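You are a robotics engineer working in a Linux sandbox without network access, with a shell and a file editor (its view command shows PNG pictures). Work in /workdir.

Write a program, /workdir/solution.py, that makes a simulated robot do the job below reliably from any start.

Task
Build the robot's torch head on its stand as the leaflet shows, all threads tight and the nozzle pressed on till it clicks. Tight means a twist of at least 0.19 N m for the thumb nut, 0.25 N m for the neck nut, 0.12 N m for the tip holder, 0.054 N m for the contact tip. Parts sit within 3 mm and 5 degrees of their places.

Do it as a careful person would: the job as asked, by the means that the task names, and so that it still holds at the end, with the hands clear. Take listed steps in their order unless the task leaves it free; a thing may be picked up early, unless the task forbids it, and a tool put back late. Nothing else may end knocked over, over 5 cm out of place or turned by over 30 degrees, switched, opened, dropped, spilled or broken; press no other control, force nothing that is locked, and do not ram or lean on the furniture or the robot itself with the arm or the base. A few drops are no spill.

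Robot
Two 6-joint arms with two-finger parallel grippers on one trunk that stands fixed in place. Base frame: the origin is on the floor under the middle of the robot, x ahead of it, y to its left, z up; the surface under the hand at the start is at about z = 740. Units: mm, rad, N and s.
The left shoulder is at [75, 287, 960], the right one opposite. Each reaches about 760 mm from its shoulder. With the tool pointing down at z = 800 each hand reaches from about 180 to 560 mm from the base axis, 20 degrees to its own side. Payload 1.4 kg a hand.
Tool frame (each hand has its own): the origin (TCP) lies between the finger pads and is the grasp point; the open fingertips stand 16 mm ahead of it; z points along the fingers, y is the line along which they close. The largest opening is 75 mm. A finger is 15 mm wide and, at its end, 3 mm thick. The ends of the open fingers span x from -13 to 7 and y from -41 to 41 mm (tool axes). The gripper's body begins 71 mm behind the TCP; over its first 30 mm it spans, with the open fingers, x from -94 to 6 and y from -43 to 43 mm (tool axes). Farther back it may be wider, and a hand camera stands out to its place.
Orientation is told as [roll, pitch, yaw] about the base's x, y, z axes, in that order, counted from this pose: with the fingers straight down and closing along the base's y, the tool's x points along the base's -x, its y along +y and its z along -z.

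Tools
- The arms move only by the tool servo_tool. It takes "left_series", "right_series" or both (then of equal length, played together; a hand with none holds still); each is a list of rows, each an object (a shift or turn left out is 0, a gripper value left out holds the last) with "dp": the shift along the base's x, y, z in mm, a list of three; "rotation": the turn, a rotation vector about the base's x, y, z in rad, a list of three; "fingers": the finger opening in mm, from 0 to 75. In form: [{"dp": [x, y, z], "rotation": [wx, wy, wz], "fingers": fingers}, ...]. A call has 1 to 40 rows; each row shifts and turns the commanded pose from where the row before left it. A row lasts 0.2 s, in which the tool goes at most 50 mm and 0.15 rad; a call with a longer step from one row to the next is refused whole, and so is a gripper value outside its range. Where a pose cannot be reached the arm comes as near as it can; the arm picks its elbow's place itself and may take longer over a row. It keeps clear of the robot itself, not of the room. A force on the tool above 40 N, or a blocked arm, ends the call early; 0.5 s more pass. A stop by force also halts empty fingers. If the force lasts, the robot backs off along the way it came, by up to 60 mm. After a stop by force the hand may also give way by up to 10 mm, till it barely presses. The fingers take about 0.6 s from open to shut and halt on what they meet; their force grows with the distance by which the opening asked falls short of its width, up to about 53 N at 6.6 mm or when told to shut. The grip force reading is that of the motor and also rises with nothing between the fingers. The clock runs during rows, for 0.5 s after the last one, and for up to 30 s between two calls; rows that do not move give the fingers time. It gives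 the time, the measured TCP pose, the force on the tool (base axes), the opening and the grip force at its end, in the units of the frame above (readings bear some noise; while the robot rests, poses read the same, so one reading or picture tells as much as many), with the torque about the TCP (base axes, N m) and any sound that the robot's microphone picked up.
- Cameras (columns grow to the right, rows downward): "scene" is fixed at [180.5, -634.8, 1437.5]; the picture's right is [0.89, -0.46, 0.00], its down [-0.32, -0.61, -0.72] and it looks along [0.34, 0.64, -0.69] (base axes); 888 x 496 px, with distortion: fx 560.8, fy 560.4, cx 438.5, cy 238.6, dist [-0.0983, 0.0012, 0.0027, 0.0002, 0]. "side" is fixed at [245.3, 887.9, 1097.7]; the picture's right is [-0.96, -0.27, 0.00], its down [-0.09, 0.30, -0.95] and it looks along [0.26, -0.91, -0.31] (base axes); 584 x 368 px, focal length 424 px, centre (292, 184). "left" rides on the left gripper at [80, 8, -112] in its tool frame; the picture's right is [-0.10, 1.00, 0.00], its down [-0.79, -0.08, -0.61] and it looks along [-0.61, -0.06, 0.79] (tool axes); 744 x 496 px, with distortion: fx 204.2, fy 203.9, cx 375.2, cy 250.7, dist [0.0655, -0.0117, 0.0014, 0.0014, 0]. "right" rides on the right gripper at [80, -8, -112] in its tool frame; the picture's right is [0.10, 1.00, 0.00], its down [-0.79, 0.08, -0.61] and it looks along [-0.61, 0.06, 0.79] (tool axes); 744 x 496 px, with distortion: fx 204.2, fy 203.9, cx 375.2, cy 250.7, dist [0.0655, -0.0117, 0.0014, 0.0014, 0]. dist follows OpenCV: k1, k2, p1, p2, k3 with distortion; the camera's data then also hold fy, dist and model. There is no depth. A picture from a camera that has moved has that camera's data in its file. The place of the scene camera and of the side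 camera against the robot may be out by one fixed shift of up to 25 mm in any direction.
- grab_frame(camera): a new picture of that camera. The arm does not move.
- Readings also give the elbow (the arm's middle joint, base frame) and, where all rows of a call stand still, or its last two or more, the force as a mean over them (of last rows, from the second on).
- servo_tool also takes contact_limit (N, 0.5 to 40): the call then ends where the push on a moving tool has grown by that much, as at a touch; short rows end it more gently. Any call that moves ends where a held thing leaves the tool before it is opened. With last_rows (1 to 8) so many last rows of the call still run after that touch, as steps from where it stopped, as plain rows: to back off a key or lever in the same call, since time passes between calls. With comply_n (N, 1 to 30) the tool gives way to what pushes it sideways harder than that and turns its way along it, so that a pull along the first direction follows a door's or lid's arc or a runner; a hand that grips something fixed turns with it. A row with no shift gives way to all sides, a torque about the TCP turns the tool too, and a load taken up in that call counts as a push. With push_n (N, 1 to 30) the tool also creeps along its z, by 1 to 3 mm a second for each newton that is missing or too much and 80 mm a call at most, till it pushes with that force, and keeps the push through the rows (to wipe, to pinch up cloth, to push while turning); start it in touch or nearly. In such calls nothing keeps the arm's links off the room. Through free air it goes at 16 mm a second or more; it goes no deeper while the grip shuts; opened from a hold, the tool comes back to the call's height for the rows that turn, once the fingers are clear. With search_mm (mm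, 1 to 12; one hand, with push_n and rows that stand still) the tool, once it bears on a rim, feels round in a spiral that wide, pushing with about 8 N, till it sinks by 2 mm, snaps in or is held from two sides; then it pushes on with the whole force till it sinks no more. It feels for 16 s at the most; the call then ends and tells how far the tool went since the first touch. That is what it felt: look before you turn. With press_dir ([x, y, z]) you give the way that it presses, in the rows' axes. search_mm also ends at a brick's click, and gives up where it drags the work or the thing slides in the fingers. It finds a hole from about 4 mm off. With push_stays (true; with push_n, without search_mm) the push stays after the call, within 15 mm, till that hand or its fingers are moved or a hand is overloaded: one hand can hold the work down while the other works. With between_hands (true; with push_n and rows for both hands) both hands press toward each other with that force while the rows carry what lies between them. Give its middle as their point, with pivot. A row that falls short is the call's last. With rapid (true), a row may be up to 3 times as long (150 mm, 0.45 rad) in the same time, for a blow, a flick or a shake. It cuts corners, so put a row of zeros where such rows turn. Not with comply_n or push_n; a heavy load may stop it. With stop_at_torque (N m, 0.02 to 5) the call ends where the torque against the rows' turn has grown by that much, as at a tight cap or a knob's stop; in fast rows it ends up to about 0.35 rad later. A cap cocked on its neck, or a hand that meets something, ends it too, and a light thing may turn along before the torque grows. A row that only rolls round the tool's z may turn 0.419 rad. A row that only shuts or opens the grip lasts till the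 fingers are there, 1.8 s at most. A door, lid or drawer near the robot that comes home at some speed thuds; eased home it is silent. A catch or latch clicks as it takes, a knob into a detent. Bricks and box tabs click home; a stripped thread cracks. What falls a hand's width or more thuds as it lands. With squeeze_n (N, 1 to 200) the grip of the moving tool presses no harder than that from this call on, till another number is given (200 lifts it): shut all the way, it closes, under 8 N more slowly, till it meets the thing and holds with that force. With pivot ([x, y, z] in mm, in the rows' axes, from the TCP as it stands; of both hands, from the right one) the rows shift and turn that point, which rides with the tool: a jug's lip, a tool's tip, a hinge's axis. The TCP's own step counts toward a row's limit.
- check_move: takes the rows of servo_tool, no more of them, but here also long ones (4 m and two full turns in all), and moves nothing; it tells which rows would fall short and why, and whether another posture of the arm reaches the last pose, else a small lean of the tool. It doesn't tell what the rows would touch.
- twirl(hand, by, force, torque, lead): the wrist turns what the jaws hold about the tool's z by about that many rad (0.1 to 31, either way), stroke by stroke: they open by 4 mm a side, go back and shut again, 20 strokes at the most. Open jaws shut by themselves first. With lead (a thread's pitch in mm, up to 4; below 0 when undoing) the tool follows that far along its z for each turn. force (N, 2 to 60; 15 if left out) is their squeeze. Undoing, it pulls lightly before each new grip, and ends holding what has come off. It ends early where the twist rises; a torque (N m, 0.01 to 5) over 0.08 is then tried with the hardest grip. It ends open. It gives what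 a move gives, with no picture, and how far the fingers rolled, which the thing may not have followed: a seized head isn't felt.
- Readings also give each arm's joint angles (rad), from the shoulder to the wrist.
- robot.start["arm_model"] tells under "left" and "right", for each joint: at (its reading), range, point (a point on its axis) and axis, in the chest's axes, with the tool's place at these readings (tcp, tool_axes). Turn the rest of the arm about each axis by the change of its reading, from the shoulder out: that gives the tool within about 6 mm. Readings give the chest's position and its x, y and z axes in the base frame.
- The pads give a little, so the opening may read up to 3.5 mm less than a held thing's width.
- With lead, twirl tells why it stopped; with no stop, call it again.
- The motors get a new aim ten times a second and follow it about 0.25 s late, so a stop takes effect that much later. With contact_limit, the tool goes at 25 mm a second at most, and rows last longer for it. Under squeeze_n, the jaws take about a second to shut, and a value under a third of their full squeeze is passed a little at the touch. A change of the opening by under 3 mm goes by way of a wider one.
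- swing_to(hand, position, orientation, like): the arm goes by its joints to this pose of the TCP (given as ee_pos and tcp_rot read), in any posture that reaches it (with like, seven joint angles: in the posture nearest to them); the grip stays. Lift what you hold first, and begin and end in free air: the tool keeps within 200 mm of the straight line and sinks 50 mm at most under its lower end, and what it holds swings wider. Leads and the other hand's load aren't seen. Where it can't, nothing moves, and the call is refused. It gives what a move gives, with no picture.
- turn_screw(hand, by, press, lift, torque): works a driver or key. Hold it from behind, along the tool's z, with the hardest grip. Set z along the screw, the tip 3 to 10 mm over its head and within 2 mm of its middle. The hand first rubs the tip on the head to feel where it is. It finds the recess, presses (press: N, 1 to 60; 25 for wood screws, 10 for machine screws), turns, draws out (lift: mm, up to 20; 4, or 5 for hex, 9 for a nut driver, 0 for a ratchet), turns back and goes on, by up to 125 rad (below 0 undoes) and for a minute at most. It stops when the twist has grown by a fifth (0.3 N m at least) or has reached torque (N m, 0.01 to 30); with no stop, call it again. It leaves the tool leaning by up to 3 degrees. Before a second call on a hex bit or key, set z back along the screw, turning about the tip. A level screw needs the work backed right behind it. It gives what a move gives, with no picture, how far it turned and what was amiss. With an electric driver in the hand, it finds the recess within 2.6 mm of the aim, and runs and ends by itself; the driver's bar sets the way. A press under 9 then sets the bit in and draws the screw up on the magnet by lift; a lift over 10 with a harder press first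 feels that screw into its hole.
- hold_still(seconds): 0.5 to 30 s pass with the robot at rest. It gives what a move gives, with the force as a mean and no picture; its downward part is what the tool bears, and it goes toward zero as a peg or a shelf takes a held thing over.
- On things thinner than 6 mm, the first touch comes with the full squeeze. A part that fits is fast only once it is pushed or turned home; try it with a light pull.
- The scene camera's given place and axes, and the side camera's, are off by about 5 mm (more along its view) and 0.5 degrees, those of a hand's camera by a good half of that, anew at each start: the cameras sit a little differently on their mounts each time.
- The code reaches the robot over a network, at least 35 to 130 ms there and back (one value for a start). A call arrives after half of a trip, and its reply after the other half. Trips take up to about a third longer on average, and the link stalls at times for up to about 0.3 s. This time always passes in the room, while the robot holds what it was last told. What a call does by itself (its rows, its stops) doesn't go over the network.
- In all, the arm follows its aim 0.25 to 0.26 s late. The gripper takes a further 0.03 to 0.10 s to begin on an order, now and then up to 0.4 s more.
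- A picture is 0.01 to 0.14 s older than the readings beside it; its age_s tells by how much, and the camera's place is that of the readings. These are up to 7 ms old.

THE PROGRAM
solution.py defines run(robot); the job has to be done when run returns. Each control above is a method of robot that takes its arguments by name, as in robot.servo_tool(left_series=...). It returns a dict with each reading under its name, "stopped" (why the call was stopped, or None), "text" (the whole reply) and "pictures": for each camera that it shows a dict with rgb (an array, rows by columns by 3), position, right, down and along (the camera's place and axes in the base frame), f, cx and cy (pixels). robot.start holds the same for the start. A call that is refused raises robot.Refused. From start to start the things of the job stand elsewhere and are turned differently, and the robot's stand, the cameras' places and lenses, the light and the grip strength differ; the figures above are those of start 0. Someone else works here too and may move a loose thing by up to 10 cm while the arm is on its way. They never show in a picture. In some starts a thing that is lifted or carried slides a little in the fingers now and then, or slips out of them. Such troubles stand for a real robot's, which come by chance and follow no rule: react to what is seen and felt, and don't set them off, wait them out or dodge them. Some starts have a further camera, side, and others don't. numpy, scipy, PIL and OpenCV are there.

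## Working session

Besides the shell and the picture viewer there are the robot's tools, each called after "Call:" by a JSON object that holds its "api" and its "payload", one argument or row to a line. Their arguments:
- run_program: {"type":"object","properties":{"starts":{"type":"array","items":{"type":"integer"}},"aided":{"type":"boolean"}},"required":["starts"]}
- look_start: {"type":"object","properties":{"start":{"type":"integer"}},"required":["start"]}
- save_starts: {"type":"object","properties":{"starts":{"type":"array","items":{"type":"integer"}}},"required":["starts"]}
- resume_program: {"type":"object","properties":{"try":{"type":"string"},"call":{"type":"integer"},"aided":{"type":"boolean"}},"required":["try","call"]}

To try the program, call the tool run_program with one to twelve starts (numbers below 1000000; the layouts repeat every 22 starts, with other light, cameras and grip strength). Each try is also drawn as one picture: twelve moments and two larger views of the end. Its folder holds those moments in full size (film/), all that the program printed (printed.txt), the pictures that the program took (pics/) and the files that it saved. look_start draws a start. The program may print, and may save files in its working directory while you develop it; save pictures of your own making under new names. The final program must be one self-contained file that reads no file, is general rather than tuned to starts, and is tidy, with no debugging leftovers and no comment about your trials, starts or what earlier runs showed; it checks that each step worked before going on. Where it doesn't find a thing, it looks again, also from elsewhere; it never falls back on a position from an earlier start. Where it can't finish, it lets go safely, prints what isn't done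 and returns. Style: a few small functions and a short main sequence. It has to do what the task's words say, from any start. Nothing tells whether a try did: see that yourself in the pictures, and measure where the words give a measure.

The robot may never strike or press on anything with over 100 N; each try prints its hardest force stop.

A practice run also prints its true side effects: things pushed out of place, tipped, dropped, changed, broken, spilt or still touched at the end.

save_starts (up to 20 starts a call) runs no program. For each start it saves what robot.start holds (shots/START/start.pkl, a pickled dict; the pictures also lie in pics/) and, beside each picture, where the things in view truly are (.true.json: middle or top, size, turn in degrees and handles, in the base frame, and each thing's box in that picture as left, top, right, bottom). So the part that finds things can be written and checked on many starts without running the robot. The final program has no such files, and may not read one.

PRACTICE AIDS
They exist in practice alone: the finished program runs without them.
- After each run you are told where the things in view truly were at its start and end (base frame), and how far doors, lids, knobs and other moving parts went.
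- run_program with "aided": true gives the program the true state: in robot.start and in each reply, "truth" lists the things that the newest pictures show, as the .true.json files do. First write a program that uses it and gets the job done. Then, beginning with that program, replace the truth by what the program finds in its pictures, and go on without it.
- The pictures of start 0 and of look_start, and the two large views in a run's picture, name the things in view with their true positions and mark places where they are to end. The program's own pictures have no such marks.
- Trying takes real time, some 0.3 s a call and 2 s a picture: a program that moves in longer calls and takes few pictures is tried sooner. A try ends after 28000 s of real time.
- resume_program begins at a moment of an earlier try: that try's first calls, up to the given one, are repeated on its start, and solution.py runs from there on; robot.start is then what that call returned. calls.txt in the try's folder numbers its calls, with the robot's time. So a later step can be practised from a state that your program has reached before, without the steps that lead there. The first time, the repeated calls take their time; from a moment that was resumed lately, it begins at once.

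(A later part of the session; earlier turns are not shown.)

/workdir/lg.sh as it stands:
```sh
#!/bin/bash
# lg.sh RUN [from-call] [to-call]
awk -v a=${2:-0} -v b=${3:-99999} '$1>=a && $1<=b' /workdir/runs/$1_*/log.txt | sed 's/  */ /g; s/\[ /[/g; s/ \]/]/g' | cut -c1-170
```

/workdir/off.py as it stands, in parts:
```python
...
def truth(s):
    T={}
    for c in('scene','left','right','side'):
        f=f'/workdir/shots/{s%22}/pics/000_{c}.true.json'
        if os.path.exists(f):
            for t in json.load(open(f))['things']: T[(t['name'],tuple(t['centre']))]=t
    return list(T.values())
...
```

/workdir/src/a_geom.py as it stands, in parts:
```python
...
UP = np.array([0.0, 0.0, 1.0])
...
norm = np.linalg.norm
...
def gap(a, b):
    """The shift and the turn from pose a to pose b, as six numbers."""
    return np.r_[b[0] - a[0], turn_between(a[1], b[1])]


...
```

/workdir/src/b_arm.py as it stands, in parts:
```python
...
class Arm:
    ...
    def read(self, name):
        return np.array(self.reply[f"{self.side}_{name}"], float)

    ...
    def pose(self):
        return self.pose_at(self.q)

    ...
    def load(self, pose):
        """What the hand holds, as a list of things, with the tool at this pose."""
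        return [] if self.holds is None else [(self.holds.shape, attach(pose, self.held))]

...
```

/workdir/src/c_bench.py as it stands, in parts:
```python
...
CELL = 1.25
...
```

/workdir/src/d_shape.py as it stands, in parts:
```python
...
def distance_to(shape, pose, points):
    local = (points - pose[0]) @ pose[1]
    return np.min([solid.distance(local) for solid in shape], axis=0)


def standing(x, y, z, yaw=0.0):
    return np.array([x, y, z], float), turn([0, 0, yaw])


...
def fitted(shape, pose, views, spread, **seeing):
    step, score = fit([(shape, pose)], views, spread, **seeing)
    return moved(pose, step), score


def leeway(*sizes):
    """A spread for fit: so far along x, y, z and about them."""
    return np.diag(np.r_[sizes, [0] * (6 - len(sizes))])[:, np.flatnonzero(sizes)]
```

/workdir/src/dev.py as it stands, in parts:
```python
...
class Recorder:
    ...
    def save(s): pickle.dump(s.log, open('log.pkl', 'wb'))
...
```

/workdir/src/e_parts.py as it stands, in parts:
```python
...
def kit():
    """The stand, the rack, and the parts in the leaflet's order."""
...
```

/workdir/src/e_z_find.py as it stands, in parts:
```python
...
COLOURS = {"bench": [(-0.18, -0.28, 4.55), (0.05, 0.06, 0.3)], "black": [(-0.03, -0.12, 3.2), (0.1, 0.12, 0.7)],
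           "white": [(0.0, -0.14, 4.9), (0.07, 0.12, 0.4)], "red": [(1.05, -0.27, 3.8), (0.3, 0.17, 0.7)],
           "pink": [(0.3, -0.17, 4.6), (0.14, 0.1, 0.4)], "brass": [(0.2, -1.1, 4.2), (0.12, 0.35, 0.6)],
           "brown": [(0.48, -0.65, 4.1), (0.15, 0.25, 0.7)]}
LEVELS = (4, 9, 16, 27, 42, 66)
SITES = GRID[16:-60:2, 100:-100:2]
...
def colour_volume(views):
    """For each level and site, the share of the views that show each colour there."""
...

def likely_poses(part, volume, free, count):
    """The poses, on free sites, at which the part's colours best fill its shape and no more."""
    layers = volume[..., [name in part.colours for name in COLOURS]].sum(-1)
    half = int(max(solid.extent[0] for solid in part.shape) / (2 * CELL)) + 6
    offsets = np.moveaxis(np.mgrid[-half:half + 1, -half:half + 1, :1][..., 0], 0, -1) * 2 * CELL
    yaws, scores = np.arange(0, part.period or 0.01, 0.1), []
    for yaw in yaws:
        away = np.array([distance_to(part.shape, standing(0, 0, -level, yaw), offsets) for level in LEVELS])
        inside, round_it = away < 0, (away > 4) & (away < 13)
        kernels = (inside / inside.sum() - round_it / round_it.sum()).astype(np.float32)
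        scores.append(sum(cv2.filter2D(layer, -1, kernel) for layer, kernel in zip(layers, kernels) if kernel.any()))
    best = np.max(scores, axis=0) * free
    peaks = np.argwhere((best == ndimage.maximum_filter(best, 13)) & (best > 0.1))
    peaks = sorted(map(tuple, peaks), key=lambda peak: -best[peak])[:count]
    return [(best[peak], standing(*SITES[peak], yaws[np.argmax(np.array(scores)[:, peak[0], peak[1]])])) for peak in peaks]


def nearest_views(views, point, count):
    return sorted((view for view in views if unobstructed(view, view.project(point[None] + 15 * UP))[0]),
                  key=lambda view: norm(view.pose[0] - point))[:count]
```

View /workdir/v/a.png

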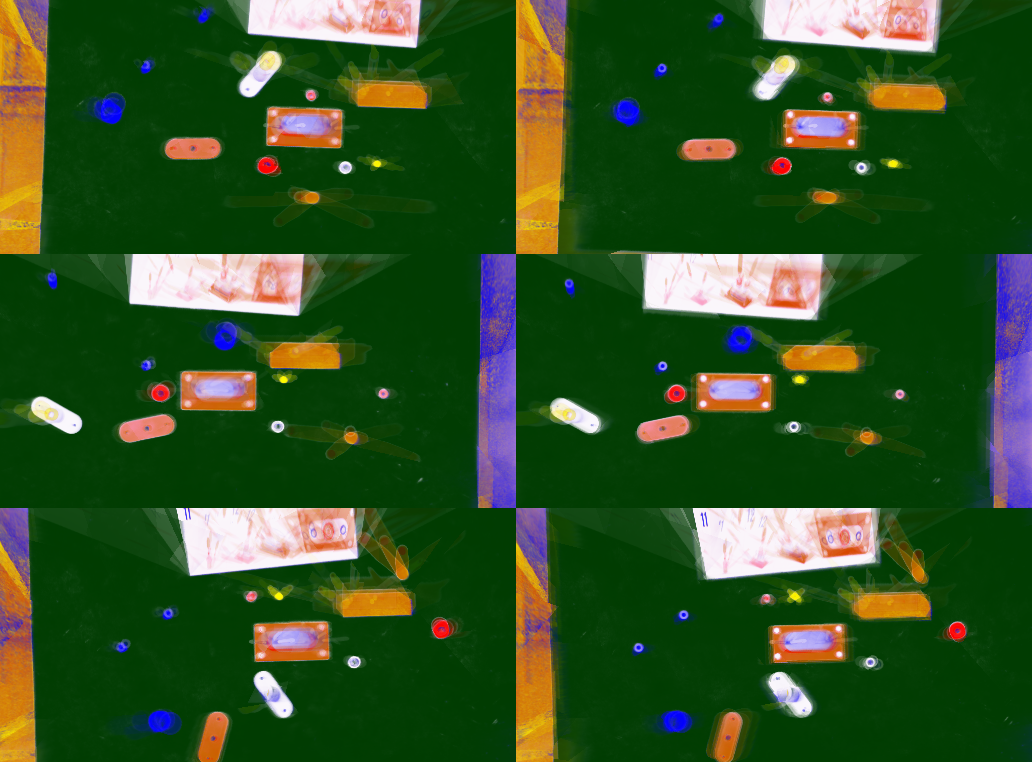

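```bash
cd /workdir && python3 - <<'E'
import re
s=open('src/e_z_find.py').read()
a=s.index('def likely_poses'); b=s.index('def nearest_views')
s=s[:a]+'''def likely_poses(part, volume, free):
    """The poses, on free sites and best first, at which the part's colours fill its shape and the bench lies round it."""
    own = volume[..., [name in part.colours for name in COLOURS]].sum(-1)
    half = int(max(solid.extent[0] for solid in part.shape) / (2 * CELL)) + 6
    offsets = np.moveaxis(np.mgrid[-half:half + 1, -half:half + 1, :1][..., 0], 0, -1) * 2 * CELL
    yaws, scores = np.arange(0, part.period or 0.01, 0.08), []
    for yaw in yaws:
        away = np.array([distance_to(part.shape, standing(0, 0, -level, yaw), offsets) for level in LEVELS if level < part.height])
        inside, round_it = away < 0, (away > 4) & (away < 13)
        scores.append(sum(cv2.filter2D(layer, -1, kernel / mask.sum())
                          for layers, mask in ((own, inside), (volume[..., 0], round_it)) for layer, kernel in zip(layers, mask)) - 1)
    scores = np.array(scores) * free
    best = scores.max(0)
    peaks = np.argwhere((best == ndimage.maximum_filter(best, 13)) & (best > 0.2))
    return [(best[i, j], standing(*SITES[i, j], yaws[scores[:, i, j].argmax()])) for i, j in sorted(peaks, key=lambda peak: -best[tuple(peak)])]


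'''+s[b:]
open('src/e_z_find.py','w').write(s)
E
cat > t23.py <<'E'
exec(open('off.py').read())
COL={'stand':'brown black white red pink','rack':'brown','insulating plate':'brown pink','torch body':'white brass black','thumb nut':'black','rubber boot':'black','neck nut':'red','insulator sleeve':'white','tip holder':'brass','gas diffuser':'pink','gas nozzle':'brown'}
for s in map(int,sys.argv[1:]):
    arms,V,B=load(f'/tmp/cal{s}.pkl'); t=time.time()
    if os.path.exists(f'/tmp/vol{s}.npy'): vol=np.load(f'/tmp/vol{s}.npy')
    else: vol=colour_volume(V); np.save(f'/tmp/vol{s}.npy',vol)
    print(s); free=np.ones(SITES.shape[:2],bool); T=truth(s); K=[p for p in kit() if p.name in COL]
    for p in sorted(K,key=lambda p:-max(x.extent[0] for x in p.shape)):
        p.colours=COL[p.name]; t=time.time()
        c=likely_poses(p,vol,free); pose=c[0][1]
        f,sc=fitted(p.shape,pose,nearest_views(V,pose[0],5),leeway(2.5,2.5,0,0,0,0.04*bool(p.period)))
        d=min([norm(np.array(x['centre'][:2])-f[0][:2]) for x in T if x['name']==p.name],default=0)
        free&=distance_to(p.shape,f,SITES+UP*4)>8
        print(f'  {p.name:18}',round(time.time()-t,1),[round(float(a),2) for a,b in c[:3]],round(sc,2),gap(pose,f)[[0,1,5]],int(d),f[0][:2].round())
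E
python3 t23.py 16 9 4 2 > o1.txt & python3 t23.py 6 14 19 25 > o2.txt; wait; cat o1.txt o2.txt
```

```text
16
  stand              7.7 [0.46, 0.45, 0.36] 0.22 [ 1.68 -1.39 -0.01] 0 [452. 211.]
6
  stand              6.9 [0.46, 0.44, 0.41] 0.71 [-0.18 -0.95 -0.  ] 0 [487.  62.]Traceback (most recent call last):
  File "/workdir/t23.py", line 10, in <module>
    c=likely_poses(p,vol,free); pose=c[0][1]
                                     ~^^^
IndexError: list index out of range
Traceback (most recent call last):
  File "/workdir/t23.py", line 10, in <module>
    c=likely_poses(p,vol,free); pose=c[0][1]
                                     ~^^^
IndexError: list index out of range
```

```bash
cd /workdir && python3 - <<'E'
s=open('src/e_z_find.py').read()
a=s.index("        inside, round_it = away < 0"); b=s.index("    scores = np.array(scores) * free")
s=s[:a]+'''        inside, round_it = away < 0, (away.min(0) > 4) & (away.min(0) < 13)
        scores.append(sum(cv2.filter2D(layer, -1, kernel) for layer, kernel in zip(own, inside / inside.sum()))
                      * cv2.filter2D(volume[0, ..., 0], -1, round_it / round_it.sum()))
'''+s[b:]
open('src/e_z_find.py','w').write(s)
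E
python3 t23.py 16 9 4 2 > o1.txt & python3 t23.py 6 14 19 25 > o2.txt; wait; cat o1.txt o2.txt
```

```text
16
  stand              6.6 [0.86, 0.59, 0.54] 0.72 [-1.77 -0.62  0.01] 0 [503. -68.]
  rack               4.8 [0.41, 0.33, 0.22] 0.68 [0.49 1.02 0.01] 0 [ 575. -286.]
  insulating plate   2.8 [0.82, 0.32, 0.31] 0.78 [-0.91 -1.34 -0.02] 27 [452. 211.]
  torch body         5.5 [0.74, 0.58, 0.45] 0.73 [-1.49  1.05 -0.05] 28 [636.  44.]
  rubber boot        0.5 [0.59, 0.27, 0.26] 0.74 [0.48 1.21 0.  ] 34 [540. 416.]
  neck nut           0.3 [0.64] 0.83 [-0.89  0.31  0.  ] 21 [409.  28.]
  insulator sleeve   0.4 [0.69, 0.47, 0.47] 0.72 [-0.23 -2.41  0.  ] 17 [ 405. -170.]
  gas nozzle         0.4 [0.58, 0.22, 0.21] 0.7 [-1.27 -1.16  0.  ] 16 [329. -89.]
  thumb nut          0.4 [0.69, 0.68, 0.26] 0.7 [ 1.04 -0.48  0.  ] 35 [776. 187.]
  thumb nut          0.3 [0.68, 0.28, 0.26] 0.68 [ 1.56 -0.88  0.  ] 35 [652. 329.]
  gas diffuser       0.3 [0.6] 0.77 [-1.11  0.48  0.  ] 25 [584. -85.]
  tip holder         0.4 [0.7] 0.7 [-0.88  0.45  0.  ] 16 [ 414. -250.]
9
  stand              8.3 [0.82, 0.55, 0.52] 0.7 [-2.23  0.12 -0.04] 0 [480. 148.]
  rack               4.8 [0.41, 0.23, 0.22] 0.67 [0.84 0.05 0.04] 0 [558. -70.]
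  insulating plate   2.6 [0.81, 0.32, 0.31] 0.7 [ 0.01 -1.47  0.01] 8 [388. 326.]
  torch body         5.3 [0.8, 0.55, 0.47] 0.68 [-0.03 -2.51  0.02] 5 [420. 550.]
  rubber boot        0.5 [0.56, 0.25, 0.22] 0.7 [ 1.28 -0.98  0.  ] 9 [609. 132.]
  neck nut           0.3 [0.56] 0.76 [ 0.02 -0.51  0.  ] 8 [475. 292.]
  insulator sleeve   0.4 [0.64, 0.5, 0.45] 0.72 [-0.44 -3.43  0.  ] 12 [392.  -1.]
  gas nozzle         0.6 [0.54, 0.25, 0.22] 0.7 [ 0.84 -0.16  0.  ] 14 [ 363. -185.]
  thumb nut          0.4 [0.66, 0.57, 0.28] 0.64 [2.4 0.2 0. ] 6 [747. 560.]
  thumb nut          0.4 [0.57, 0.29, 0.28] 0.61 [ 0.42 -2.06  0.  ] 7 [543. 328.]
  gas diffuser       0.2 [0.57] 0.75 [-1.09 -0.37  0.  ] 14 [ 474. -265.]
  tip holder         0.3 [0.7] 0.71 [-0.73 -0.7   0.  ] 12 [509. -16.]
4
  stand              7.0 [0.9, 0.59, 0.53] 0.74 [-1.66 -1.1  -0.  ] 0 [488. -36.]
  rack               2.8 [0.4, 0.36, 0.35] 0.71 [-0.28  3.45 -0.  ] 0 [ 575. -249.]
  insulating plate   1.9 [0.61, 0.34, 0.33] 0.79 [-2.17  1.54  0.  ] 10 [248. 162.]
  torch body         3.0 [0.8, 0.63, 0.45] 0.73 [-0.03 -0.41  0.  ] 11 [357.  10.]
  rubber boot        0.3 [0.66, 0.21, 0.21] 0.71 [ 0.57 -0.3   0.  ] 15 [291. 295.]
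  neck nut           0.3 [0.58] 0.8 [-0.05 -0.01  0.  ] 16 [ 517. -410.]
  insulator sleeve   0.3 [0.61, 0.46, 0.45] 0.77 [-1.65 -1.95  0.  ] 12 [ 438. -192.]
  gas nozzle         0.2 [0.58, 0.24, 0.22] 0.73 [1.17 0.5  0.  ] 19 [ 661. -312.]
  thumb nut          0.3 [0.59, 0.59, 0.33] 0.7 [ 1.32 -0.81  0.  ] 20 [474. 387.]
  thumb nut          0.3 [0.59, 0.33, 0.24] 0.69 [ 0.87 -0.52  0.  ] 19 [556. 274.]
  gas diffuser       0.1 [0.51] 0.78 [-1.8   1.11  0.  ] 18 [601.  66.]
  tip holder         0.2 [0.7] 0.74 [0.38 1.17 0.  ] 17 [603.  -4.]
2
  stand              4.2 [0.83, 0.54, 0.53] 0.7 [-2.8  -0.22 -0.04] 0 [495.  50.]
  rack               2.5 [0.39, 0.34, 0.25] 0.67 [ 1.54  1.54 -0.04] 0 [ 574. -166.]
  insulating plate   1.6 [0.79, 0.33, 0.3] 0.71 [-0.94  2.79  0.05] 5 [282. 270.]
  torch body         3.0 [0.74, 0.63, 0.46] 0.71 [-1.98  0.07 -0.02] 6 [548. 233.]
  rubber boot        0.2 [0.65, 0.24] 0.66 [-0.66 -0.29  0.  ] 5 [647. 385.]
  neck nut           0.2 [0.51] 0.76 [-0.37  0.56  0.  ] 4 [ 497. -252.]
  insulator sleeve   0.2 [0.69, 0.47, 0.46] 0.69 [-0.22 -1.07  0.  ] 3 [ 425. -171.]
  gas nozzle         0.2 [0.52, 0.42, 0.39] 0.69 [ 0.63 -0.81  0.  ] 5 [373. -26.]
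  thumb nut          0.1 [0.54, 0.48, 0.36] 0.61 [0.5  1.03 0.  ] 6 [588. 494.]
  thumb nut          0.2 [0.48, 0.36, 0.32] 0.59 [0.97 0.2  0.  ] 4 [396. 100.]
  gas diffuser       0.1 [0.62] 0.73 [-2.23 -0.85  0.  ] 4 [568. 102.]
  tip holder         0.2 [0.69, 0.29, 0.27] 0.68 [-1.26  0.93  0.  ] 4 [496. -79.]
6
  stand              6.3 [0.88, 0.55, 0.52] 0.71 [-2.67 -0.95 -0.  ] 0 [487.  62.]
  rack               4.5 [0.39, 0.28, 0.25] 0.7 [ 0.56  0.41 -0.01] 0 [ 573. -152.]
  insulating plate   2.7 [0.78, 0.31, 0.31] 0.76 [ 0.37 -0.06 -0.03] 10 [353. 217.]
  torch body         5.5 [0.78, 0.59, 0.51] 0.71 [-0.87 -0.36 -0.05] 15 [564. 267.]
  rubber boot        0.4 [0.52, 0.5, 0.47] 0.68 [-0.72  0.35  0.  ] 16 [452. 428.]
  neck nut           0.5 [0.6] 0.79 [0.94 0.4  0.  ] 10 [ 401. -190.]
  insulator sleeve   0.4 [0.68, 0.47, 0.46] 0.71 [-0.52  1.54  0.  ] 7 [322.  57.]
  gas nozzle         0.5 [0.49, 0.25, 0.23] 0.69 [ 0.38 -0.64  0.  ] 12 [ 478. -258.]
  thumb nut          0.4 [0.63, 0.46, 0.45] 0.67 [ 1.47 -0.85  0.  ] 19 [679. 402.]
  thumb nut          0.3 [0.46, 0.45, 0.45] 0.16 [-2.52  4.73  0.  ] 758 [ 647. -590.]
  gas diffuser       0.3 [0.63] 0.75 [ 0.37 -1.75  0.  ] 8 [383. -57.]
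  tip holder         0.4 [0.69] 0.7 [-0.48 -0.42  0.  ] 14 [585. 110.]
14
  stand              7.9 [0.86, 0.56, 0.55] 0.73 [-1.75  0.64 -0.  ] 0 [508.  63.]
  rack               4.9 [0.42, 0.41, 0.23] 0.28 [ 7.03 -3.91 -0.02] 0 [670. 356.]
  insulating plate   2.9 [0.36, 0.35, 0.34] 0.37 [-0.88 -5.97  0.06] 465 [ 597. -121.]
  torch body         5.7 [0.75, 0.59, 0.54] 0.73 [-1.42 -0.81 -0.01] 18 [496. 292.]
  rubber boot        0.5 [0.56, 0.47, 0.42] 0.7 [-2.9  -1.13  0.  ] 15 [505. 486.]
  neck nut           0.4 [0.64] 0.81 [-0.55  0.6   0.  ] 18 [384. 108.]
  insulator sleeve   0.4 [0.68, 0.47, 0.42] 0.76 [-1.92 -0.73  0.  ] 24 [641.  64.]
  gas nozzle         0.5 [0.59, 0.32, 0.31] 0.69 [-0.32 -0.3   0.  ] 31 [ 512. -363.]
  thumb nut          0.3 [0.57, 0.5, 0.48] 0.7 [ 0.63 -0.05  0.  ] 22 [636. 252.]
  thumb nut          0.3 [0.5, 0.48, 0.45] 0.66 [1.49 0.67 0.  ] 20 [539. 201.]
  gas diffuser       0.3 [0.65] 0.76 [-0.51 -0.65  0.  ] 25 [467. -96.]
  tip holder         0.4 [0.68] 0.7 [-1.24  1.18  0.  ] 27 [ 414. -226.]
19
  stand              6.1 [0.87, 0.56, 0.53] 0.72 [-1.28  0.41  0.01] 0 [501.  33.]
  rack               3.1 [0.53, 0.42, 0.38] 0.23 [ 2.88 -2.85 -0.05] 0 [685. 475.]
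  insulating plate   1.5 [0.37, 0.36, 0.35] 0.39 [ 8.67 10.32  0.04] 202 [669. 703.]
  torch body         3.2 [0.8, 0.63, 0.54] 0.69 [-0.11  1.49 -0.  ] 24 [285. 376.]
  rubber boot        0.4 [0.62, 0.26, 0.21] 0.69 [-0.62 -0.36  0.  ] 26 [552. 237.]
  neck nut           0.2 [0.56] 0.79 [-1.31  0.9   0.  ] 19 [379. 126.]
  insulator sleeve   0.5 [0.5, 0.48, 0.45] 0.71 [-1.82 -2.5   0.  ] 20 [ 576. -322.]
  gas nozzle         0.3 [0.54, 0.37, 0.36] 0.71 [ 0.59 -1.21  0.  ] 16 [ 471. -214.]
  thumb nut          0.2 [0.59, 0.53, 0.25] 0.68 [ 1.62 -1.02  0.  ] 25 [622. 119.]
  thumb nut          0.2 [0.53, 0.25, 0.24] 0.64 [-0.31 -0.62  0.  ] 21 [270. 277.]
  gas diffuser       0.2 [0.56] 0.78 [ 0.62 -0.4   0.  ] 17 [408.  -5.]
  tip holder         0.2 [0.71, 0.39, 0.26] 0.72 [-0.67  0.26  0.  ] 23 [532. 170.]
25
  stand              4.0 [0.79, 0.58, 0.57] 0.73 [-0.31 -1.02 -0.03] 0 [485.   1.]
  rack               2.7 [0.43, 0.41, 0.29] 0.29 [ 3.93 -1.72  0.05] 0 [334.  56.]
  insulating plate   1.6 [0.39, 0.37, 0.34] 0.32 [-0.19 -1.92 -0.03] 384 [ 567. -247.]
  torch body         2.9 [0.72, 0.64, 0.44] 0.72 [-1.98 -0.8   0.04] 3 [506. 487.]
  rubber boot        0.3 [0.67, 0.21] 0.7 [0.81 0.6  0.  ] 5 [316. 251.]
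  neck nut           0.2 [0.68] 0.8 [0.25 0.8  0.  ] 6 [ 555. -372.]
  insulator sleeve   0.2 [0.53, 0.45, 0.44] 0.72 [4.03 0.33 0.  ] 5 [417.  13.]
  gas nozzle         0.2 [0.53, 0.3, 0.28] 0.71 [-0.05 -0.41  0.  ] 6 [ 340. -158.]
  thumb nut          0.2 [0.58, 0.38, 0.31] 0.68 [-0.66  0.87  0.  ] 5 [542. 121.]
  thumb nut          0.2 [0.38, 0.31, 0.29] 0.65 [-4.4   0.36  0.  ] 4 [548.  23.]
  gas diffuser       0.2 [0.61] 0.75 [ 0.09 -1.03  0.  ] 6 [ 303. -209.]
  tip holder         0.2 [0.63] 0.67 [-1.26 -0.87  0.  ] 5 [609.   9.]
```

```bash
cd /workdir
./lg.sh 042 | cut -c1-150 | sed -n '1,60p'; tail -3 runs/042_start2/calls.txt | cut -c1-200; ./lg.sh 042 590 | cut -c1-170 | head -70
```

```text
 392 1 plan gas diffuser left 3.01 -0.37 0.35
 395 8 #0 spot 0.63 [-0.21 -0.3 0.] [0. 0. 0.] [(0.71,)]
 399 12 #1 spot 0.6 [-0.02 -0.59 0.] [0. 0. 0.] [(0.62,)]
 402 14 at grasp [0.6 0.73 -0.41]
 403 15 opening 18.9 55.9
 404 17 #2 spot 0.52 [-0.74 0.46 0.] [0. 0. 0.] [(0.67,)]
 409 35 watcher [521.48 -119.63 906.25] 0.21 worker -0.41
 411 41 #3 gauge 0.52 [0.33 0.34 -0.41] [0. 0.5 -0.] [(0.79, [0.1, 0.6, -0.2], 0.66), (0.81, [-1.2, 0.5, -0.4], 0.66)]
 411 41 gauged e [-2.8 -2.4 25.7] [0.3 1.1 -0.5] cmd [3.7 -0.3 3.3] F [6.4 -5.3 1.7] lag [-0.38 0.06 -0.83] 
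 413 45 sink 2.6 e [-0.7 0. 7.5] [0. -0.1 -0.] cmd [4.9 0.2 3.5] F [5.9 -2.7 1.7] lag [0.06 -0.76 -0.37] 
 414 45 sink 6.1 e [0.3 0.1 7.] [-0.1 -0.2 -0.] cmd [4.5 0.1 0.8] F [3.2 -3. 1.2] lag [-0.15 0.24 -1.1] 
 415 46 sink 7.1 e [0.8 -0.8 6.] [-0.1 -0.3 0.] cmd [3.8 0.9 -0.4] F [2.3 -1.7 1.2] lag [-0.33 0.79 -1.32] 
 417 50 #5 gauge 0.53 [-0.07 0.03 0.3] [-0. 0. 0.] [(0.78, [0.3, 0.6, 0.1], 0.65), (0.0,)]
 417 50 gauged e [0.5 -0.8 5.4] [-0.1 -0.3 0.1] cmd [3.8 0.9 -0.4] F [2.3 -1.7 1.2] lag [-0.33 0.79 -1.32] 
 418 52 sink 0.0 e [0.6 -0. 0.2] [-0.1 -0.4 0.] cmd [3.4 0.8 -0.1] F [5.6 -3. 4.] lag [0.08 -0.03 -0.58] 
 420 56 #7 gauge 0.55 [-0.07 0.03 0.02] [-0. 0.1 0.] [(0.77, [0.7, 0.6, 0.4], 0.64), (0.0,)]
 420 56 gauged e [0.2 -0.4 -0.3] [-0. -0.4 0.1] cmd [3.4 0.8 -0.1] F [5.6 -3. 4.] lag [0.08 -0.03 -0.58] 
 421 59 sink 1.4 e [1.9 -0.9 -0.9] [-0.2 -0.8 0.] cmd [1.6 1.6 -1.8] F [-3.8 2.6 1.3] lag [0.11 0.21 -0.33] 
 422 61 sink 0.0 e [1.1 0.1 -5.3] [0.1 -0.3 0.] cmd [0.7 1.4 -1.8] F [-7.3 4.9 -1.5] lag [-0.27 0.89 -0.74] 
 423 62 sink 0.0 e [-1.5 1.1 -12.] [0.4 0.2 0.] cmd [2.4 0.4 -0.3] F [3. -2. 1.1] lag [-0.17 0.42 -0.81] 
 424 64 sink 3.2 e [-0.5 0.1 -12.7] [0.2 0.1 0.] cmd [2.6 0.5 -1.6] F [-0.3 -0.9 3.8] lag [-0.36 1.08 -1.42] 
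 425 65 sink 6.6 e [-0.4 0.1 -13.4] [0.2 -0.1 -0.] cmd [2.6 0.4 -4.9] F [2.9 -1.7 9.7] lag [-0.17 1.48 -1.84] 
 426 67 sink 8.0 e [-0.8 0.1 -14.] [0.1 -0.2 -0.] cmd [3. 0.4 -6.3] F [2.8 -1.2 12.7] lag [0.08 1.34 -1.84] 
 428 72 #9 gauge 0.54 [-0.13 0.01 0.05] [0. 0.1 -0.] [(0.77, [1.1, 0.1, 1.4], 0.6), (0.0,)]
 428 72 blocked e [-0.5 0.7 -1.5] [0. -0.2 0.3] cmd [3. 0.4 -6.3] F [2.8 -1.2 12.7] lag [0.08 1.34 -1.84] 
 433 98 #11 spot 0.62 [0.47 0.19 1.12] [0. 0. 0.] [(0.81,)]
 433 98 rests [0.47 0.19 -0.35 0. 0. 2.11]
 433 98 state 11 calls 433
 433 99 plan contact tip right 2.75 0.15 0.65
 438 114 #12 spot 0.64 [-0.63 -0.9 0.] [0. 0. 0.] [(0.85,)]
 442 118 #13 spot 0.62 [-0.03 0.01 0.] [0. 0. 0.] [(0.75,)]
 444 119 at grasp [0.23 0.61 -0.23]
 445 120 opening 8.8 56.2
 446 121 #14 spot 0.56 [-0.33 0.14 0.] [0. 0. 0.] [(0.78,)]
 451 143 watcher [526.84 187.85 932.09] -0.1 worker 0.6
 453 149 #15 gauge 0.55 [-0.1 -0.28 0.35] [0.1 -0.1 -0.1] [(0.75, [0.1, 0.3, 0.5], 0.68), (0.89, [0.7, 0.3, 1.0], 0.64)]
 453 149 gauged e [-1.2 1.1 20.] [-0.2 0.3 0.] cmd [2.2 0.1 4.3] F [5.7 4.7 1.2] lag [-0.49 0.25 -0.7] 
 455 152 sink 0.0 e [-0.6 0.1 5.8] [-0.3 0.4 -0.] cmd [2. 0.1 3.] F [2.6 1.6 0.7] lag [-0.65 0.84 -1.2] 
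 457 157 #17 gauge 0.53 [0.27 0.05 -0.26] [0. 0. -0.] [(0.76, [-0.1, 0.6, 0.5], 0.67), (0.0,)]
 457 157 gauged e [-1.1 0.6 5.4] [-0.3 0.4 -0.] cmd [2. 0.1 3.] F [2.6 1.6 0.7] lag [-0.65 0.84 -1.2] 
 458 159 sink 1.7 e [-0.5 0.4 3.1] [-0.3 0.3 0.] cmd [2.4 -0.1 2.] F [3.7 4.4 1.] lag [-0.61 1.02 -1.42] 
 460 163 #19 gauge 0.54 [0.37 0.06 0.26] [0. 0.1 -0.] [(0.75, [-0.1, 0.6, 0.5], 0.67), (0.0,)]
 460 163 gauged e [-0.7 0.5 2.5] [-0.4 0.4 -0.] cmd [2.4 -0.1 2.] F [3.7 4.4 1.] lag [-0.61 1.02 -1.42] 
 461 165 sink 0.0 e [-0.5 -0.3 -1.7] [-0.4 0.4 0.] cmd [2.8 0.2 4.5] F [6. 4.8 2.] lag [-0.59 0.46 -1.03] 
 462 167 sink 1.9 e [-0.1 -0.6 -1.8] [-0.4 0.4 -0.] cmd [2.8 0.7 3.4] F [2.2 1.7 -0.6] lag [-0.65 0.87 -1.51] 
 463 168 sink 2.4 e [0.2 -0.3 -3.3] [-0.3 0.4 -0.] cmd [2.7 0.9 3.5] F [3.6 4.3 0.9] lag [-0.59 0.74 -1.39] 
 464 169 sink 4.0 e [0.3 -0.3 -3.7] [-0.3 0.4 -0.] cmd [2.6 0.9 1.9] F [4. 4.7 3.7] lag [-0.63 1.16 -1.78] 
 465 171 sink 5.6 e [0. -0.1 -4.] [-0.2 0.2 -0.] cmd [2.9 0.8 0.3] F [2.9 2.5 5.3] lag [-0.32 0.92 -1.61] 
 466 173 sink 7.2 e [0.5 -0.1 -4.5] [-0.1 0.1 -0.] cmd [2.5 0.8 -1.2] F [2.8 2. 6.4] lag [-0.29 1.16 -1.77] 
 468 178 #21 gauge 0.52 [0.18 0.08 -0.69] [-0. 0. 0.] [(0.72, [-0.2, 0.9, 0.8], 0.66), (0.0,)]
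 468 178 blocked e [0.4 0. 0.4] [-0.2 0.1 -0.2] cmd [2.5 0.8 -1.2] F [2.8 2. 6.4] lag [-0.29 1.16 -1.77] 
 474 205 screw left 0.65 0.68 -2.4
 479 223 #23 spot 0.61 [0. 0. -0.07] [0. 0. 0.] [(0.82,)]
 483 227 #24 screw 0.72 [4.25 0. 0.] [0. 0. 0.] [(0.82, [0.3, 0.5, -0.1], 0.63)]
 488 242 stroke 2.4 8.8 34.9 0.01 [-5.3 1.5 0.3] 2.37
 491 247 #25 screw 0.72 [4.02 0. 0.] [0. 0. 0.] [(0.81, [0.3, 0.5, -0.0], 0.65)]
 494 265 stroke 2.4 9.4 29.9 0.04 [-6.7 1.4 -0.2] 2.39
 497 272 #26 screw 0.71 [3.58 0. 0.] [0. 0. 0.] [(0.82, [0.3, 0.4, 0.2], 0.63)]
 500 286 stroke 2.4 8.9 28.7 0.02 [-5.9 0.9 -3.6] 2.37
 503 293 #27 screw 0.71 [3. 0. 0.] [0. 0. 0.] [(0.81, [0.6, 0.9, -0.0], 0.65)]
641 1356.1 s servo_tool
642 1358.7 s servo_tool
643 1358.7 s grab_frame
 591 553 sink 2.8 e [-0.8 0.7 7.1] [0.3 0.5 -0.] cmd [3.5 -2.2 4.9] F [5. -3.3 0.4] lag [-0.49 0.28 -1.4] 
 592 554 sink 5.7 e [-0.3 -0. 6.] [0.2 0.4 0.] cmd [3.7 -2.1 3.3] F [4.6 -2.7 0.2] lag [-0.49 0.66 -1.82] 
 594 559 #44 gauge 0.61 [0.14 -0.07 -0.28] [-0. 0. 0.] [(0.77, [0.3, 1.1, -0.6], 0.66), (0.0,)]
 594 559 gauged e [-0.2 0.8 5.6] [0.3 0.5 0.4] cmd [3.7 -2.1 3.3] F [4.6 -2.7 0.2] lag [-0.49 0.66 -1.82] 
 595 562 sink 0.2 e [-0.7 1.2 1.7] [0.3 0.5 0.] cmd [4.4 -3.1 3.8] F [4.4 -2.8 -0.3] lag [-0.39 0.49 -1.93] 
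 597 567 #46 gauge 0.61 [0.11 -0.01 -0.23] [0. -0. -0.] [(0.77, [0.2, 0.9, -0.5], 0.66), (0.0,)]
 597 567 gauged e [-0.7 1. 1.9] [0.4 0.6 0.4] cmd [4.4 -3.1 3.8] F [4.4 -2.8 -0.3] lag [-0.39 0.49 -1.93] 
 598 569 sink 0.9 e [0.8 -0.3 0.7] [0.2 0.1 -0.] cmd [3.8 -2.7 4.4] F [5.1 -2.4 0.2] lag [-0.28 0.07 -1.3] 
 599 570 sink 0.0 e [0.2 0.2 -3.4] [0.2 0.2 0.] cmd [3.7 -2.9 5.4] F [4.2 -2.3 -0.4] lag [-0.22 -0.3 -0.91] 
 600 571 sink 0.7 e [0.9 0.6 -4.6] [0.1 0.1 -0.] cmd [3.1 -3.3 4.7] F [4.1 -2.9 0.] lag [-0.14 -0.32 -0.8] 
 601 573 sink 1.9 e [0.5 -0.2 -5.5] [0.1 0.1 0.] cmd [2.8 -3. 2.9] F [-0.8 0.5 -1.8] lag [-0.15 0.08 -1.11] 
 602 574 sink 4.2 e [1.1 -0. -7.1] [0.2 0.1 -0.] cmd [2.2 -3.2 0.6] F [-0.1 -0.3 1.5] lag [-0.17 0.6 -1.56] 
 603 575 sink 1.6 e [-0.8 -0.5 -11.8] [0.2 0.2 -0.] cmd [3.2 -2.6 2.] F [1.3 -0.6 1.7] lag [-0.02 0.05 -1.12] 
 604 577 sink 3.0 e [0.1 -0.3 -14.4] [0.2 0.1 0.] cmd [3.1 -2.5 1.2] F [0.9 -0.5 0.7] lag [-0. 0.19 -1.24] 
 605 578 sink 2.6 e [-0.4 0.8 -18.8] [0.2 0.1 -0.] cmd [3.6 -3.5 1.6] F [1.7 -0.6 0.2] lag [0.2 -0.2 -1.05] 
 606 580 sink 4.7 e [0.2 0. -20.6] [0.2 0. 0.] cmd [3.4 -3.3 0.3] F [0.3 0.1 0.8] lag [0.12 0.24 -1.48] 
 607 582 sink 5.3 e [0.6 -0.7 -22.1] [0.2 0. 0.] cmd [3. -2.6 -0.3] F [-0.4 0.4 0.3] lag [-0.01 0.58 -1.68] 
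 608 583 sink 3.2 e [0.1 -0.2 -26.2] [0.2 0. 0.] cmd [3. -2.5 0.8] F [0.2 -0.7 0.9] lag [0.05 0.18 -1.22] 
 609 584 sink 3.6 e [-0.2 -0.2 -29.8] [0.2 0. 0.] cmd [3.4 -2.5 0.4] F [0.1 0.8 1.6] lag [0.15 0.13 -1.27] 
 610 585 sink 3.4 e [0.6 -0.3 -32.] [0.2 0. -0.] cmd [2.6 -2.3 0.6] F [-0.3 0.1 0.4] lag [-0.04 0.36 -1.31] 
 611 587 sink 3.7 e [0.5 -0.4 -35.7] [0.2 0. -0.] cmd [2.7 -2.2 0.3] F [0.4 0.3 0.1] lag [-0.01 0.39 -1.37] 
 612 589 sink 4.0 e [1.3 -1.3 -37.3] [0. -0.1 -0.] cmd [2. -1.5 -0.] F [0.8 0.4 2.9] lag [-0.04 0.4 -1.13] 
 613 590 sink 4.4 e [3.3 -1.4 -39.] [-0.3 -0.5 -0.] cmd [-0.7 -0.6 -2.2] F [-0.2 -1. 3.6] lag [0.09 0.36 -0.37] 
 614 592 sink 3.9 e [4.1 -1.4 -41.5] [-0.5 -0.9 -0.] cmd [-3.8 0.5 -5.3] F [0.7 -1. 7.9] lag [0.28 0.36 0.43] 
 615 594 sink 5.2 e [4. -1.5 -42.1] [-0.5 -1. -0.] cmd [-3.7 1.6 -7.4] F [-5.6 3. 7.] lag [0.51 0.38 0.48] 
 616 596 sink 6.6 e [4.4 -1.1 -42.7] [-0.7 -1.1 -0.] cmd [-4.1 2.3 -9.5] F [-2.3 1.2 12.7] lag [0.64 0.56 0.4] 
 617 598 sink 8.0 e [5.3 -1.2 -43.4] [-1. -1.2 0.] cmd [-4.9 3.1 -11.3] F [-2.7 0.2 13.8] lag [0.76 0.65 0.55] 
 619 604 #48 gauge 0.57 [1.94 0.05 -1.89] [0. 0.2 -0.] [(0.73, [-0.9, 0.4, -3.3], 0.41), (0.0,)]
 619 604 blocked e [4.4 -2.3 9.2] [-0.9 -1.1 0.] cmd [-4.9 3.1 -11.3] F [-2.7 0.2 13.8] lag [0.76 0.65 0.55] 
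 620 609 sink 0.3 e [5.3 -2.7 -1.7] [-1.1 -1.4 0.] cmd [-9.1 5.2 -16.4] F [-4.7 1.8 16.] lag [0.92 1.09 1.14] 
 621 611 !! None ['heard: snap']
 621 611 sink 0.0 e [6.2 -3. -4.7] [-1.4 -1.7 0.] cmd [-11.2 7.5 -18.2] F [-4.1 0.9 17.3] lag [1.03 0.98 2.01] ['heard: snap']
 622 613 sink 1.2 e [7.8 -3.6 -5.5] [-1.8 -2.1 0.] cmd [-12.6 8.8 -19.9] F [-4.4 1. 17.5] lag [1.15 0.92 2.53] 
 623 616 sink 4.3 e [10.8 -5.4 -6.4] [-2.2 -2.7 0.] cmd [-15.1 10.3 -22.9] F [-4.2 3.7 18.3] lag [1.23 1.15 2.96] 
 624 617 sink 5.8 e [14.4 -6.8 -6.9] [-2.6 -3.5 -0.] cmd [-18.2 11.4 -24.3] F [-4.7 2.1 19.] lag [1.25 1. 4.01] 
 625 620 sink 7.6 e [16.3 -8.2 -7.1] [-3. -4. 0.] cmd [-19.7 12.5 -26.] F [-3.8 2. 18.7] lag [1.39 0.88 4.62] 
 626 622 sink 9.3 e [19.6 -10.5 -7.4] [-3.3 -4.7 0.] cmd [-22.5 14.6 -27.5] F [-5.1 3.1 18.7] lag [1.27 0.98 5.44] 
 627 624 sink 11.0 e [22.3 -11.8 -7.7] [-3.7 -5.3 -0.] cmd [-24.8 15.6 -29.1] F [-4.4 2. 19.] lag [1.32 0.88 6.23] 
 628 627 sink 12.7 e [24.2 -12.4 -8.] [-3.9 -5.8 -0.] cmd [-26.3 16. -30.7] F [-4.3 1.7 19.3] lag [1.44 0.81 6.71] 
 629 629 sink 14.4 e [24.8 -14. -8.3] [-4.2 -6.2 -0.] cmd [-26.7 17.4 -32.3] F [-4.1 4.1 20.4] lag [1.62 0.67 7.13] 
 630 631 sink 15.6 e [27.6 -14. -9.1] [-4.4 -6.7 -0.] cmd [-29.1 17.2 -33.4] F [-4.3 2. 20.8] lag [1.63 0.6 7.77] 
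 631 633 sink 17.6 e [29.1 -15.1 -9.1] [-4.7 -7.2 0.] cmd [-30.3 18.1 -35.2] F [-3.5 2.5 20.6] lag [1.78 0.46 8.32] 
 632 634 sink 19.0 e [31. -16.3 -9.7] [-5. -7.5 -0.] cmd [-32. 19.1 -36.6] F [-4.4 3.2 21.3] lag [1.71 0.68 8.58] 
 633 637 sink 19.8 e [33.8 -16.6 -10.9] [-5.1 -8. 0.] cmd [-34.4 19.3 -37.2] F [-4. 2.2 21.3] lag [1.6 0.69 9.2] 
 634 640 sink 21.2 e [36.1 -17.2 -11.5] [-5.4 -8.4 0.] cmd [-36.4 19.7 -38.5] F [-2.2 2.3 20.2] lag [1.59 0.71 9.71] 
 635 642 sink 22.6 e [37.4 -17.5 -12.1] [-5.5 -8.6 0.] cmd [-37.5 20. -39.9] F [-2.3 2.4 21.2] lag [1.6 0.89 9.74] 
 637 649 #50 gauge 0.47 [-0.06 0.23 -1.34] [-0. 0.6 0.] [(0.15, [1.0, 1.6, -1.8], 0.41), (0.0,)]
 637 649 pressed e [35.4 -18.2 -0.4] [-5.1 -8.2 0.2] cmd [-37.5 20. -39.9] F [-2.3 2.4 21.2] lag [1.6 0.89 9.74] 
 643 691 #52 spot 0.65 [-1.82 -1.89 -1.31] [0. 0. 0.] [(0.41,)]
 643 691 rests [-1.82 -1.89 6.47 0. 0. 1.51]
 643 691 state 13 calls 643
```

```bash
cd /workdir && python3 - <<'E'
import numpy as np
np.set_printoptions(precision=3,suppress=True,linewidth=200)
d=np.loadtxt('runs/042_start2/tau.txt')
for r in d[d[:,-1]>590]: print(int(r[-1]),int(r[-2]),np.degrees(r[:6]).round(2),r[6:12].round(2))
E
grep -n "rests\|plan\|state" runs/034_start2/log.txt runs/03[5-9]*/log.txt runs/04*/log.txt | cut -c1-120
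```

```text
591 1 [ 0.07 -0.49  0.28 -1.4  -0.45 -0.65] [-0.13 -0.03 -1.39 -1.29  0.01  0.05]
592 1 [ 0.09 -0.49  0.66 -1.82 -0.44 -0.61] [-0.04  0.03 -1.22 -1.15 -0.   -0.01]
594 1 [ 0.09 -0.49  0.66 -1.82 -0.44 -0.61] [-0.04  0.03 -1.22 -1.15 -0.   -0.01]
595 1 [ 0.02 -0.39  0.49 -1.93 -0.4  -0.55] [-0.09  0.26 -1.01 -1.05 -0.02  0.04]
597 1 [ 0.02 -0.39  0.49 -1.93 -0.4  -0.55] [-0.09  0.26 -1.01 -1.05 -0.02  0.04]
598 1 [ 0.06 -0.28  0.07 -1.3  -0.49 -0.55] [ 0.29  0.   -1.31 -1.21  0.1   0.05]
599 1 [ 0.02 -0.22 -0.3  -0.91 -0.46 -0.53] [ 0.05  0.26 -0.93 -0.97  0.04  0.  ]
600 1 [-0.07 -0.14 -0.32 -0.8  -0.41 -0.46] [-0.21  0.08 -1.1  -1.03 -0.09  0.07]
601 1 [-0.06 -0.15  0.08 -1.11 -0.39 -0.51] [ 0.03  0.86  0.87  0.4  -0.    0.02]
602 1 [-0.11 -0.17  0.6  -1.56 -0.39 -0.42] [-0.12 -0.61 -0.45 -0.07 -0.03  0.03]
603 1 [ 0.02 -0.02  0.05 -1.12 -0.42 -0.48] [ 0.07 -0.79 -0.94 -0.48  0.02 -0.  ]
604 1 [ 0.04 -0.    0.19 -1.24 -0.51 -0.58] [ 0.04 -0.27 -0.43 -0.23  0.03  0.03]
605 1 [-0.03  0.2  -0.2  -1.05 -0.5  -0.57] [ 0.13 -0.06 -0.45 -0.35  0.06 -0.05]
606 1 [ 0.01  0.12  0.24 -1.48 -0.6  -0.56] [ 0.16 -0.32 -0.28 -0.07  0.04  0.04]
607 1 [ 0.07 -0.01  0.58 -1.68 -0.64 -0.61] [ 0.06 -0.08  0.08  0.14  0.01 -0.01]
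608 1 [ 0.07  0.05  0.18 -1.22 -0.61 -0.56] [-0.21 -0.36 -0.38 -0.13 -0.09  0.07]
609 1 [ 0.1   0.15  0.13 -1.27 -0.62 -0.58] [ 0.38 -0.67 -0.41 -0.03  0.12 -0.02]
610 1 [ 0.07 -0.04  0.36 -1.31 -0.61 -0.56] [ 0.01 -0.12  0.    0.09  0.    0.05]
611 1 [ 0.09 -0.01  0.39 -1.37 -0.62 -0.58] [ 0.2   0.02 -0.02  0.01  0.07 -0.05]
612 1 [ 0.07 -0.04  0.4  -1.13 -0.49 -0.57] [ 0.37 -1.27 -1.05 -0.31  0.13 -0.04]
613 1 [-0.06  0.09  0.36 -0.37 -0.23 -0.44] [-0.44 -1.63 -1.28 -0.37 -0.15  0.07]
614 1 [-0.09  0.28  0.36  0.43 -0.34 -0.48] [-0.22 -3.66 -2.98 -0.97 -0.08  0.05]
615 1 [ 0.03  0.51  0.38  0.48 -0.34 -0.48] [-0.03 -3.03 -0.7   0.68 -0.02  0.04]
616 1 [ 0.04  0.64  0.56  0.4  -0.23 -0.49] [ 0.04 -5.71 -3.6  -0.61 -0.02  0.08]
617 1 [-0.04  0.76  0.65  0.55  0.13 -0.45] [-0.51 -6.22 -4.01 -0.76 -0.22  0.11]
619 1 [-0.04  0.76  0.65  0.55  0.13 -0.45] [-0.51 -6.22 -4.01 -0.76 -0.22  0.11]
620 1 [-0.08  0.92  1.09  1.14  0.19 -0.44] [-0.34 -7.18 -4.12 -0.49 -0.2   0.07]
621 1 [-0.01  1.03  0.98  2.01  0.32 -0.48] [-0.57 -7.87 -4.88 -0.9  -0.23  0.08]
622 1 [-0.02  1.15  0.92  2.53  0.55 -0.49] [-0.59 -7.98 -4.9  -0.9  -0.28  0.12]
623 1 [-0.04  1.23  1.15  2.96  0.66 -0.42] [ 0.63 -8.33 -4.88 -0.79  0.09  0.02]
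624 1 [-0.1   1.25  1.    4.01  0.69 -0.4 ] [-0.2  -8.79 -5.32 -1.06 -0.22  0.11]
625 1 [-0.08  1.39  0.88  4.62  0.7  -0.44] [-0.02 -8.77 -5.54 -1.31 -0.13  0.08]
626 1 [ 0.    1.27  0.98  5.44  0.6  -0.49] [ 0.13 -8.77 -5.13 -1.04 -0.12  0.08]
627 1 [-0.04  1.32  0.88  6.23  0.66 -0.49] [-0.21 -9.02 -5.6  -1.37 -0.25  0.1 ]
628 1 [-0.05  1.44  0.81  6.71  0.58 -0.5 ] [-0.32 -9.25 -5.85 -1.55 -0.35  0.17]
629 1 [ 0.05  1.62  0.67  7.13  0.6  -0.51] [ 0.75 -9.76 -6.   -1.53 -0.07  0.07]
630 1 [-0.1   1.63  0.6   7.77  0.61 -0.55] [ -0.21 -10.03  -6.4   -1.79  -0.4    0.21]
631 1 [-0.08  1.78  0.46  8.32  0.62 -0.59] [ 0.23 -9.96 -6.47 -1.88 -0.27  0.19]
632 1 [-0.08  1.71  0.68  8.58  0.64 -0.61] [  0.3  -10.36  -6.51  -1.86  -0.27   0.18]
633 1 [-0.17  1.6   0.69  9.2   0.61 -0.56] [ -0.12 -10.41  -6.72  -2.03  -0.42   0.16]
634 1 [-0.22  1.59  0.71  9.71  0.52 -0.63] [ 0.44 -9.96 -6.76 -2.22 -0.2   0.16]
635 1 [-0.26  1.6   0.89  9.74  0.56 -0.62] [  0.5  -10.52  -7.16  -2.4   -0.15   0.15]
637 1 [-0.26  1.6   0.89  9.74  0.56 -0.62] [  0.5  -10.52  -7.16  -2.4   -0.15   0.15]
runs/034_start2/log.txt:1:   44     1 plan insulating plate right 2.82 1.89 0.75
runs/034_start2/log.txt:27:   88    86 rests [1.1  0.33 0.25 0.   0.   3.14]
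runs/034_start2/log.txt:28:   88    86 state 1 calls 88
runs/034_start2/log.txt:29:   88    86 plan torch body left 1.59 -0.89 0.55
runs/034_start2/log.txt:52:  127   197 rests [ 0.15 -1.06  0.41  0.    0.    3.14]
runs/034_start2/log.txt:53:  127   197 state 2 calls 127
runs/034_start2/log.txt:54:  127   198 plan thumb nut left 2.11 0.35 0.45
runs/034_start2/log.txt:118:  302   580 rests [ 0.38 -0.14 -0.35  0.    0.    1.58]
runs/034_start2/log.txt:119:  302   580 state 3 calls 302
runs/034_start2/log.txt:120:  302   581 plan thumb nut left 1.68 -0.53 0.65
runs/034_start2/log.txt:175:  434   926 rests [-0.24 -0.62 -0.97  0.    0.    1.58]
runs/034_start2/log.txt:176:  434   926 state 4 calls 434
runs/034_start2/log.txt:177:  434   927 plan rubber boot left 1.63 0.14 0.65
runs/034_start2/log.txt:203:  475  1019 rests [ 0.73 -0.48  1.45  0.    0.   -1.48]
runs/034_start2/log.txt:204:  475  1019 state 5 calls 475
runs/035_start2/log.txt:1:  475   722 plan torch neck right 1.22 0.61 0.65
runs/035_start2/log.txt:51:  513   816 rests [-0.02  0.67  0.5   0.    0.    3.14]
runs/035_start2/log.txt:52:  513   816 state 6 calls 513
runs/035_start2/log.txt:53:  513   816 plan neck nut right 1.79 0.11 0.65
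runs/035_start2/log.txt:192:  622  1113 rests [ 0.27 -0.33  1.08  0.    0.   -1.56]
runs/035_start2/log.txt:193:  622  1113 state 7 calls 622
runs/036_start2/log.txt:1:   44     1 plan insulating plate right 2.82 1.89 0.75
runs/036_start2/log.txt:26:   87    68 rests [ 1.41  0.6  -0.04  0.    0.    3.14]
runs/036_start2/log.txt:27:   87    68 state 1 calls 87
runs/036_start2/log.txt:28:   87    68 plan torch body left 1.6 -0.89 0.55
runs/036_start2/log.txt:50:  125   149 rests [ 0.12 -0.53  0.42  0.    0.    3.14]
runs/036_start2/log.txt:51:  125   149 state 2 calls 125
runs/036_start2/log.txt:52:  125   150 plan torch neck right 1.23 0.61 0.65
runs/036_start2/log.txt:72:  162   218 rests [ 0.01  0.9   1.01  0.    0.   -3.14]
runs/036_start2/log.txt:73:  162   218 state 6 calls 162
runs/036_start2/log.txt:74:  162   219 plan wire liner right 3.57 0.26 0.65
runs/036_start2/log.txt:117:  215   297 state x calls 215
runs/038_start2/log.txt:1:  162   187 plan wire liner right 3.47 0.26 0.65
runs/038_start2/log.txt:41:  212   268 rests [-0.3   0.43 -1.06  0.    0.   -2.68]
runs/038_start2/log.txt:42:  212   268 state 8 calls 212
runs/038_start2/log.txt:43:  212   268 plan insulator sleeve right 1.72 0.34 0.65
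runs/038_start2/log.txt:83:  264   398 rests [-0.54  0.84  0.85  0.    0.   -1.78]
runs/038_start2/log.txt:84:  264   398 state 9 calls 264
runs/039_start2/log.txt:1:  264   168 plan tip holder right 2.02 0.72 0.65
runs/039_start2/log.txt:88:  435   611 rests [ 0.44  0.39  0.61  0.    0.   -1.56]
runs/039_start2/log.txt:89:  435   611 state 10 calls 435
runs/040_start2/log.txt:1:  264     1 plan tip holder right 2.01 0.72 0.65
runs/040_start2/log.txt:59:  392   383 rests [ 0.42  0.2   0.04  0.    0.   -1.56]
runs/040_start2/log.txt:60:  392   383 state 10 calls 392
runs/040_start2/log.txt:61:  392   383 plan gas diffuser left 2.6 0.13 0.45
runs/040_start2/log.txt:62:  392   386 state x calls 392
runs/041_start2/log.txt:1:  392   339 plan gas diffuser left 2.6 0.13 0.45
runs/041_start2/log.txt:4:  399   350 state x calls 399
runs/042_start2/log.txt:1:  392     1 plan gas diffuser left 3.01 -0.37 0.35
runs/042_start2/log.txt:27:  433    98 rests [ 0.47  0.19 -0.35  0.    0.    2.11]
runs/042_start2/log.txt:28:  433    98 state 11 calls 433
runs/042_start2/log.txt:29:  433    99 plan contact tip right 2.75 0.15 0.65
runs/042_start2/log.txt:85:  569   492 rests [ 0.16  0.27  0.06  0.    0.   -1.56]
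runs/042_start2/log.txt:86:  569   492 state 12 calls 569
runs/042_start2/log.txt:87:  569   494 plan gas nozzle left 1.7 -0.81 0.65
runs/042_start2/log.txt:145:  643   691 rests [-1.82 -1.89  6.47  0.    0.    1.51]
runs/042_start2/log.txt:146:  643   691 state 13 calls 643
```

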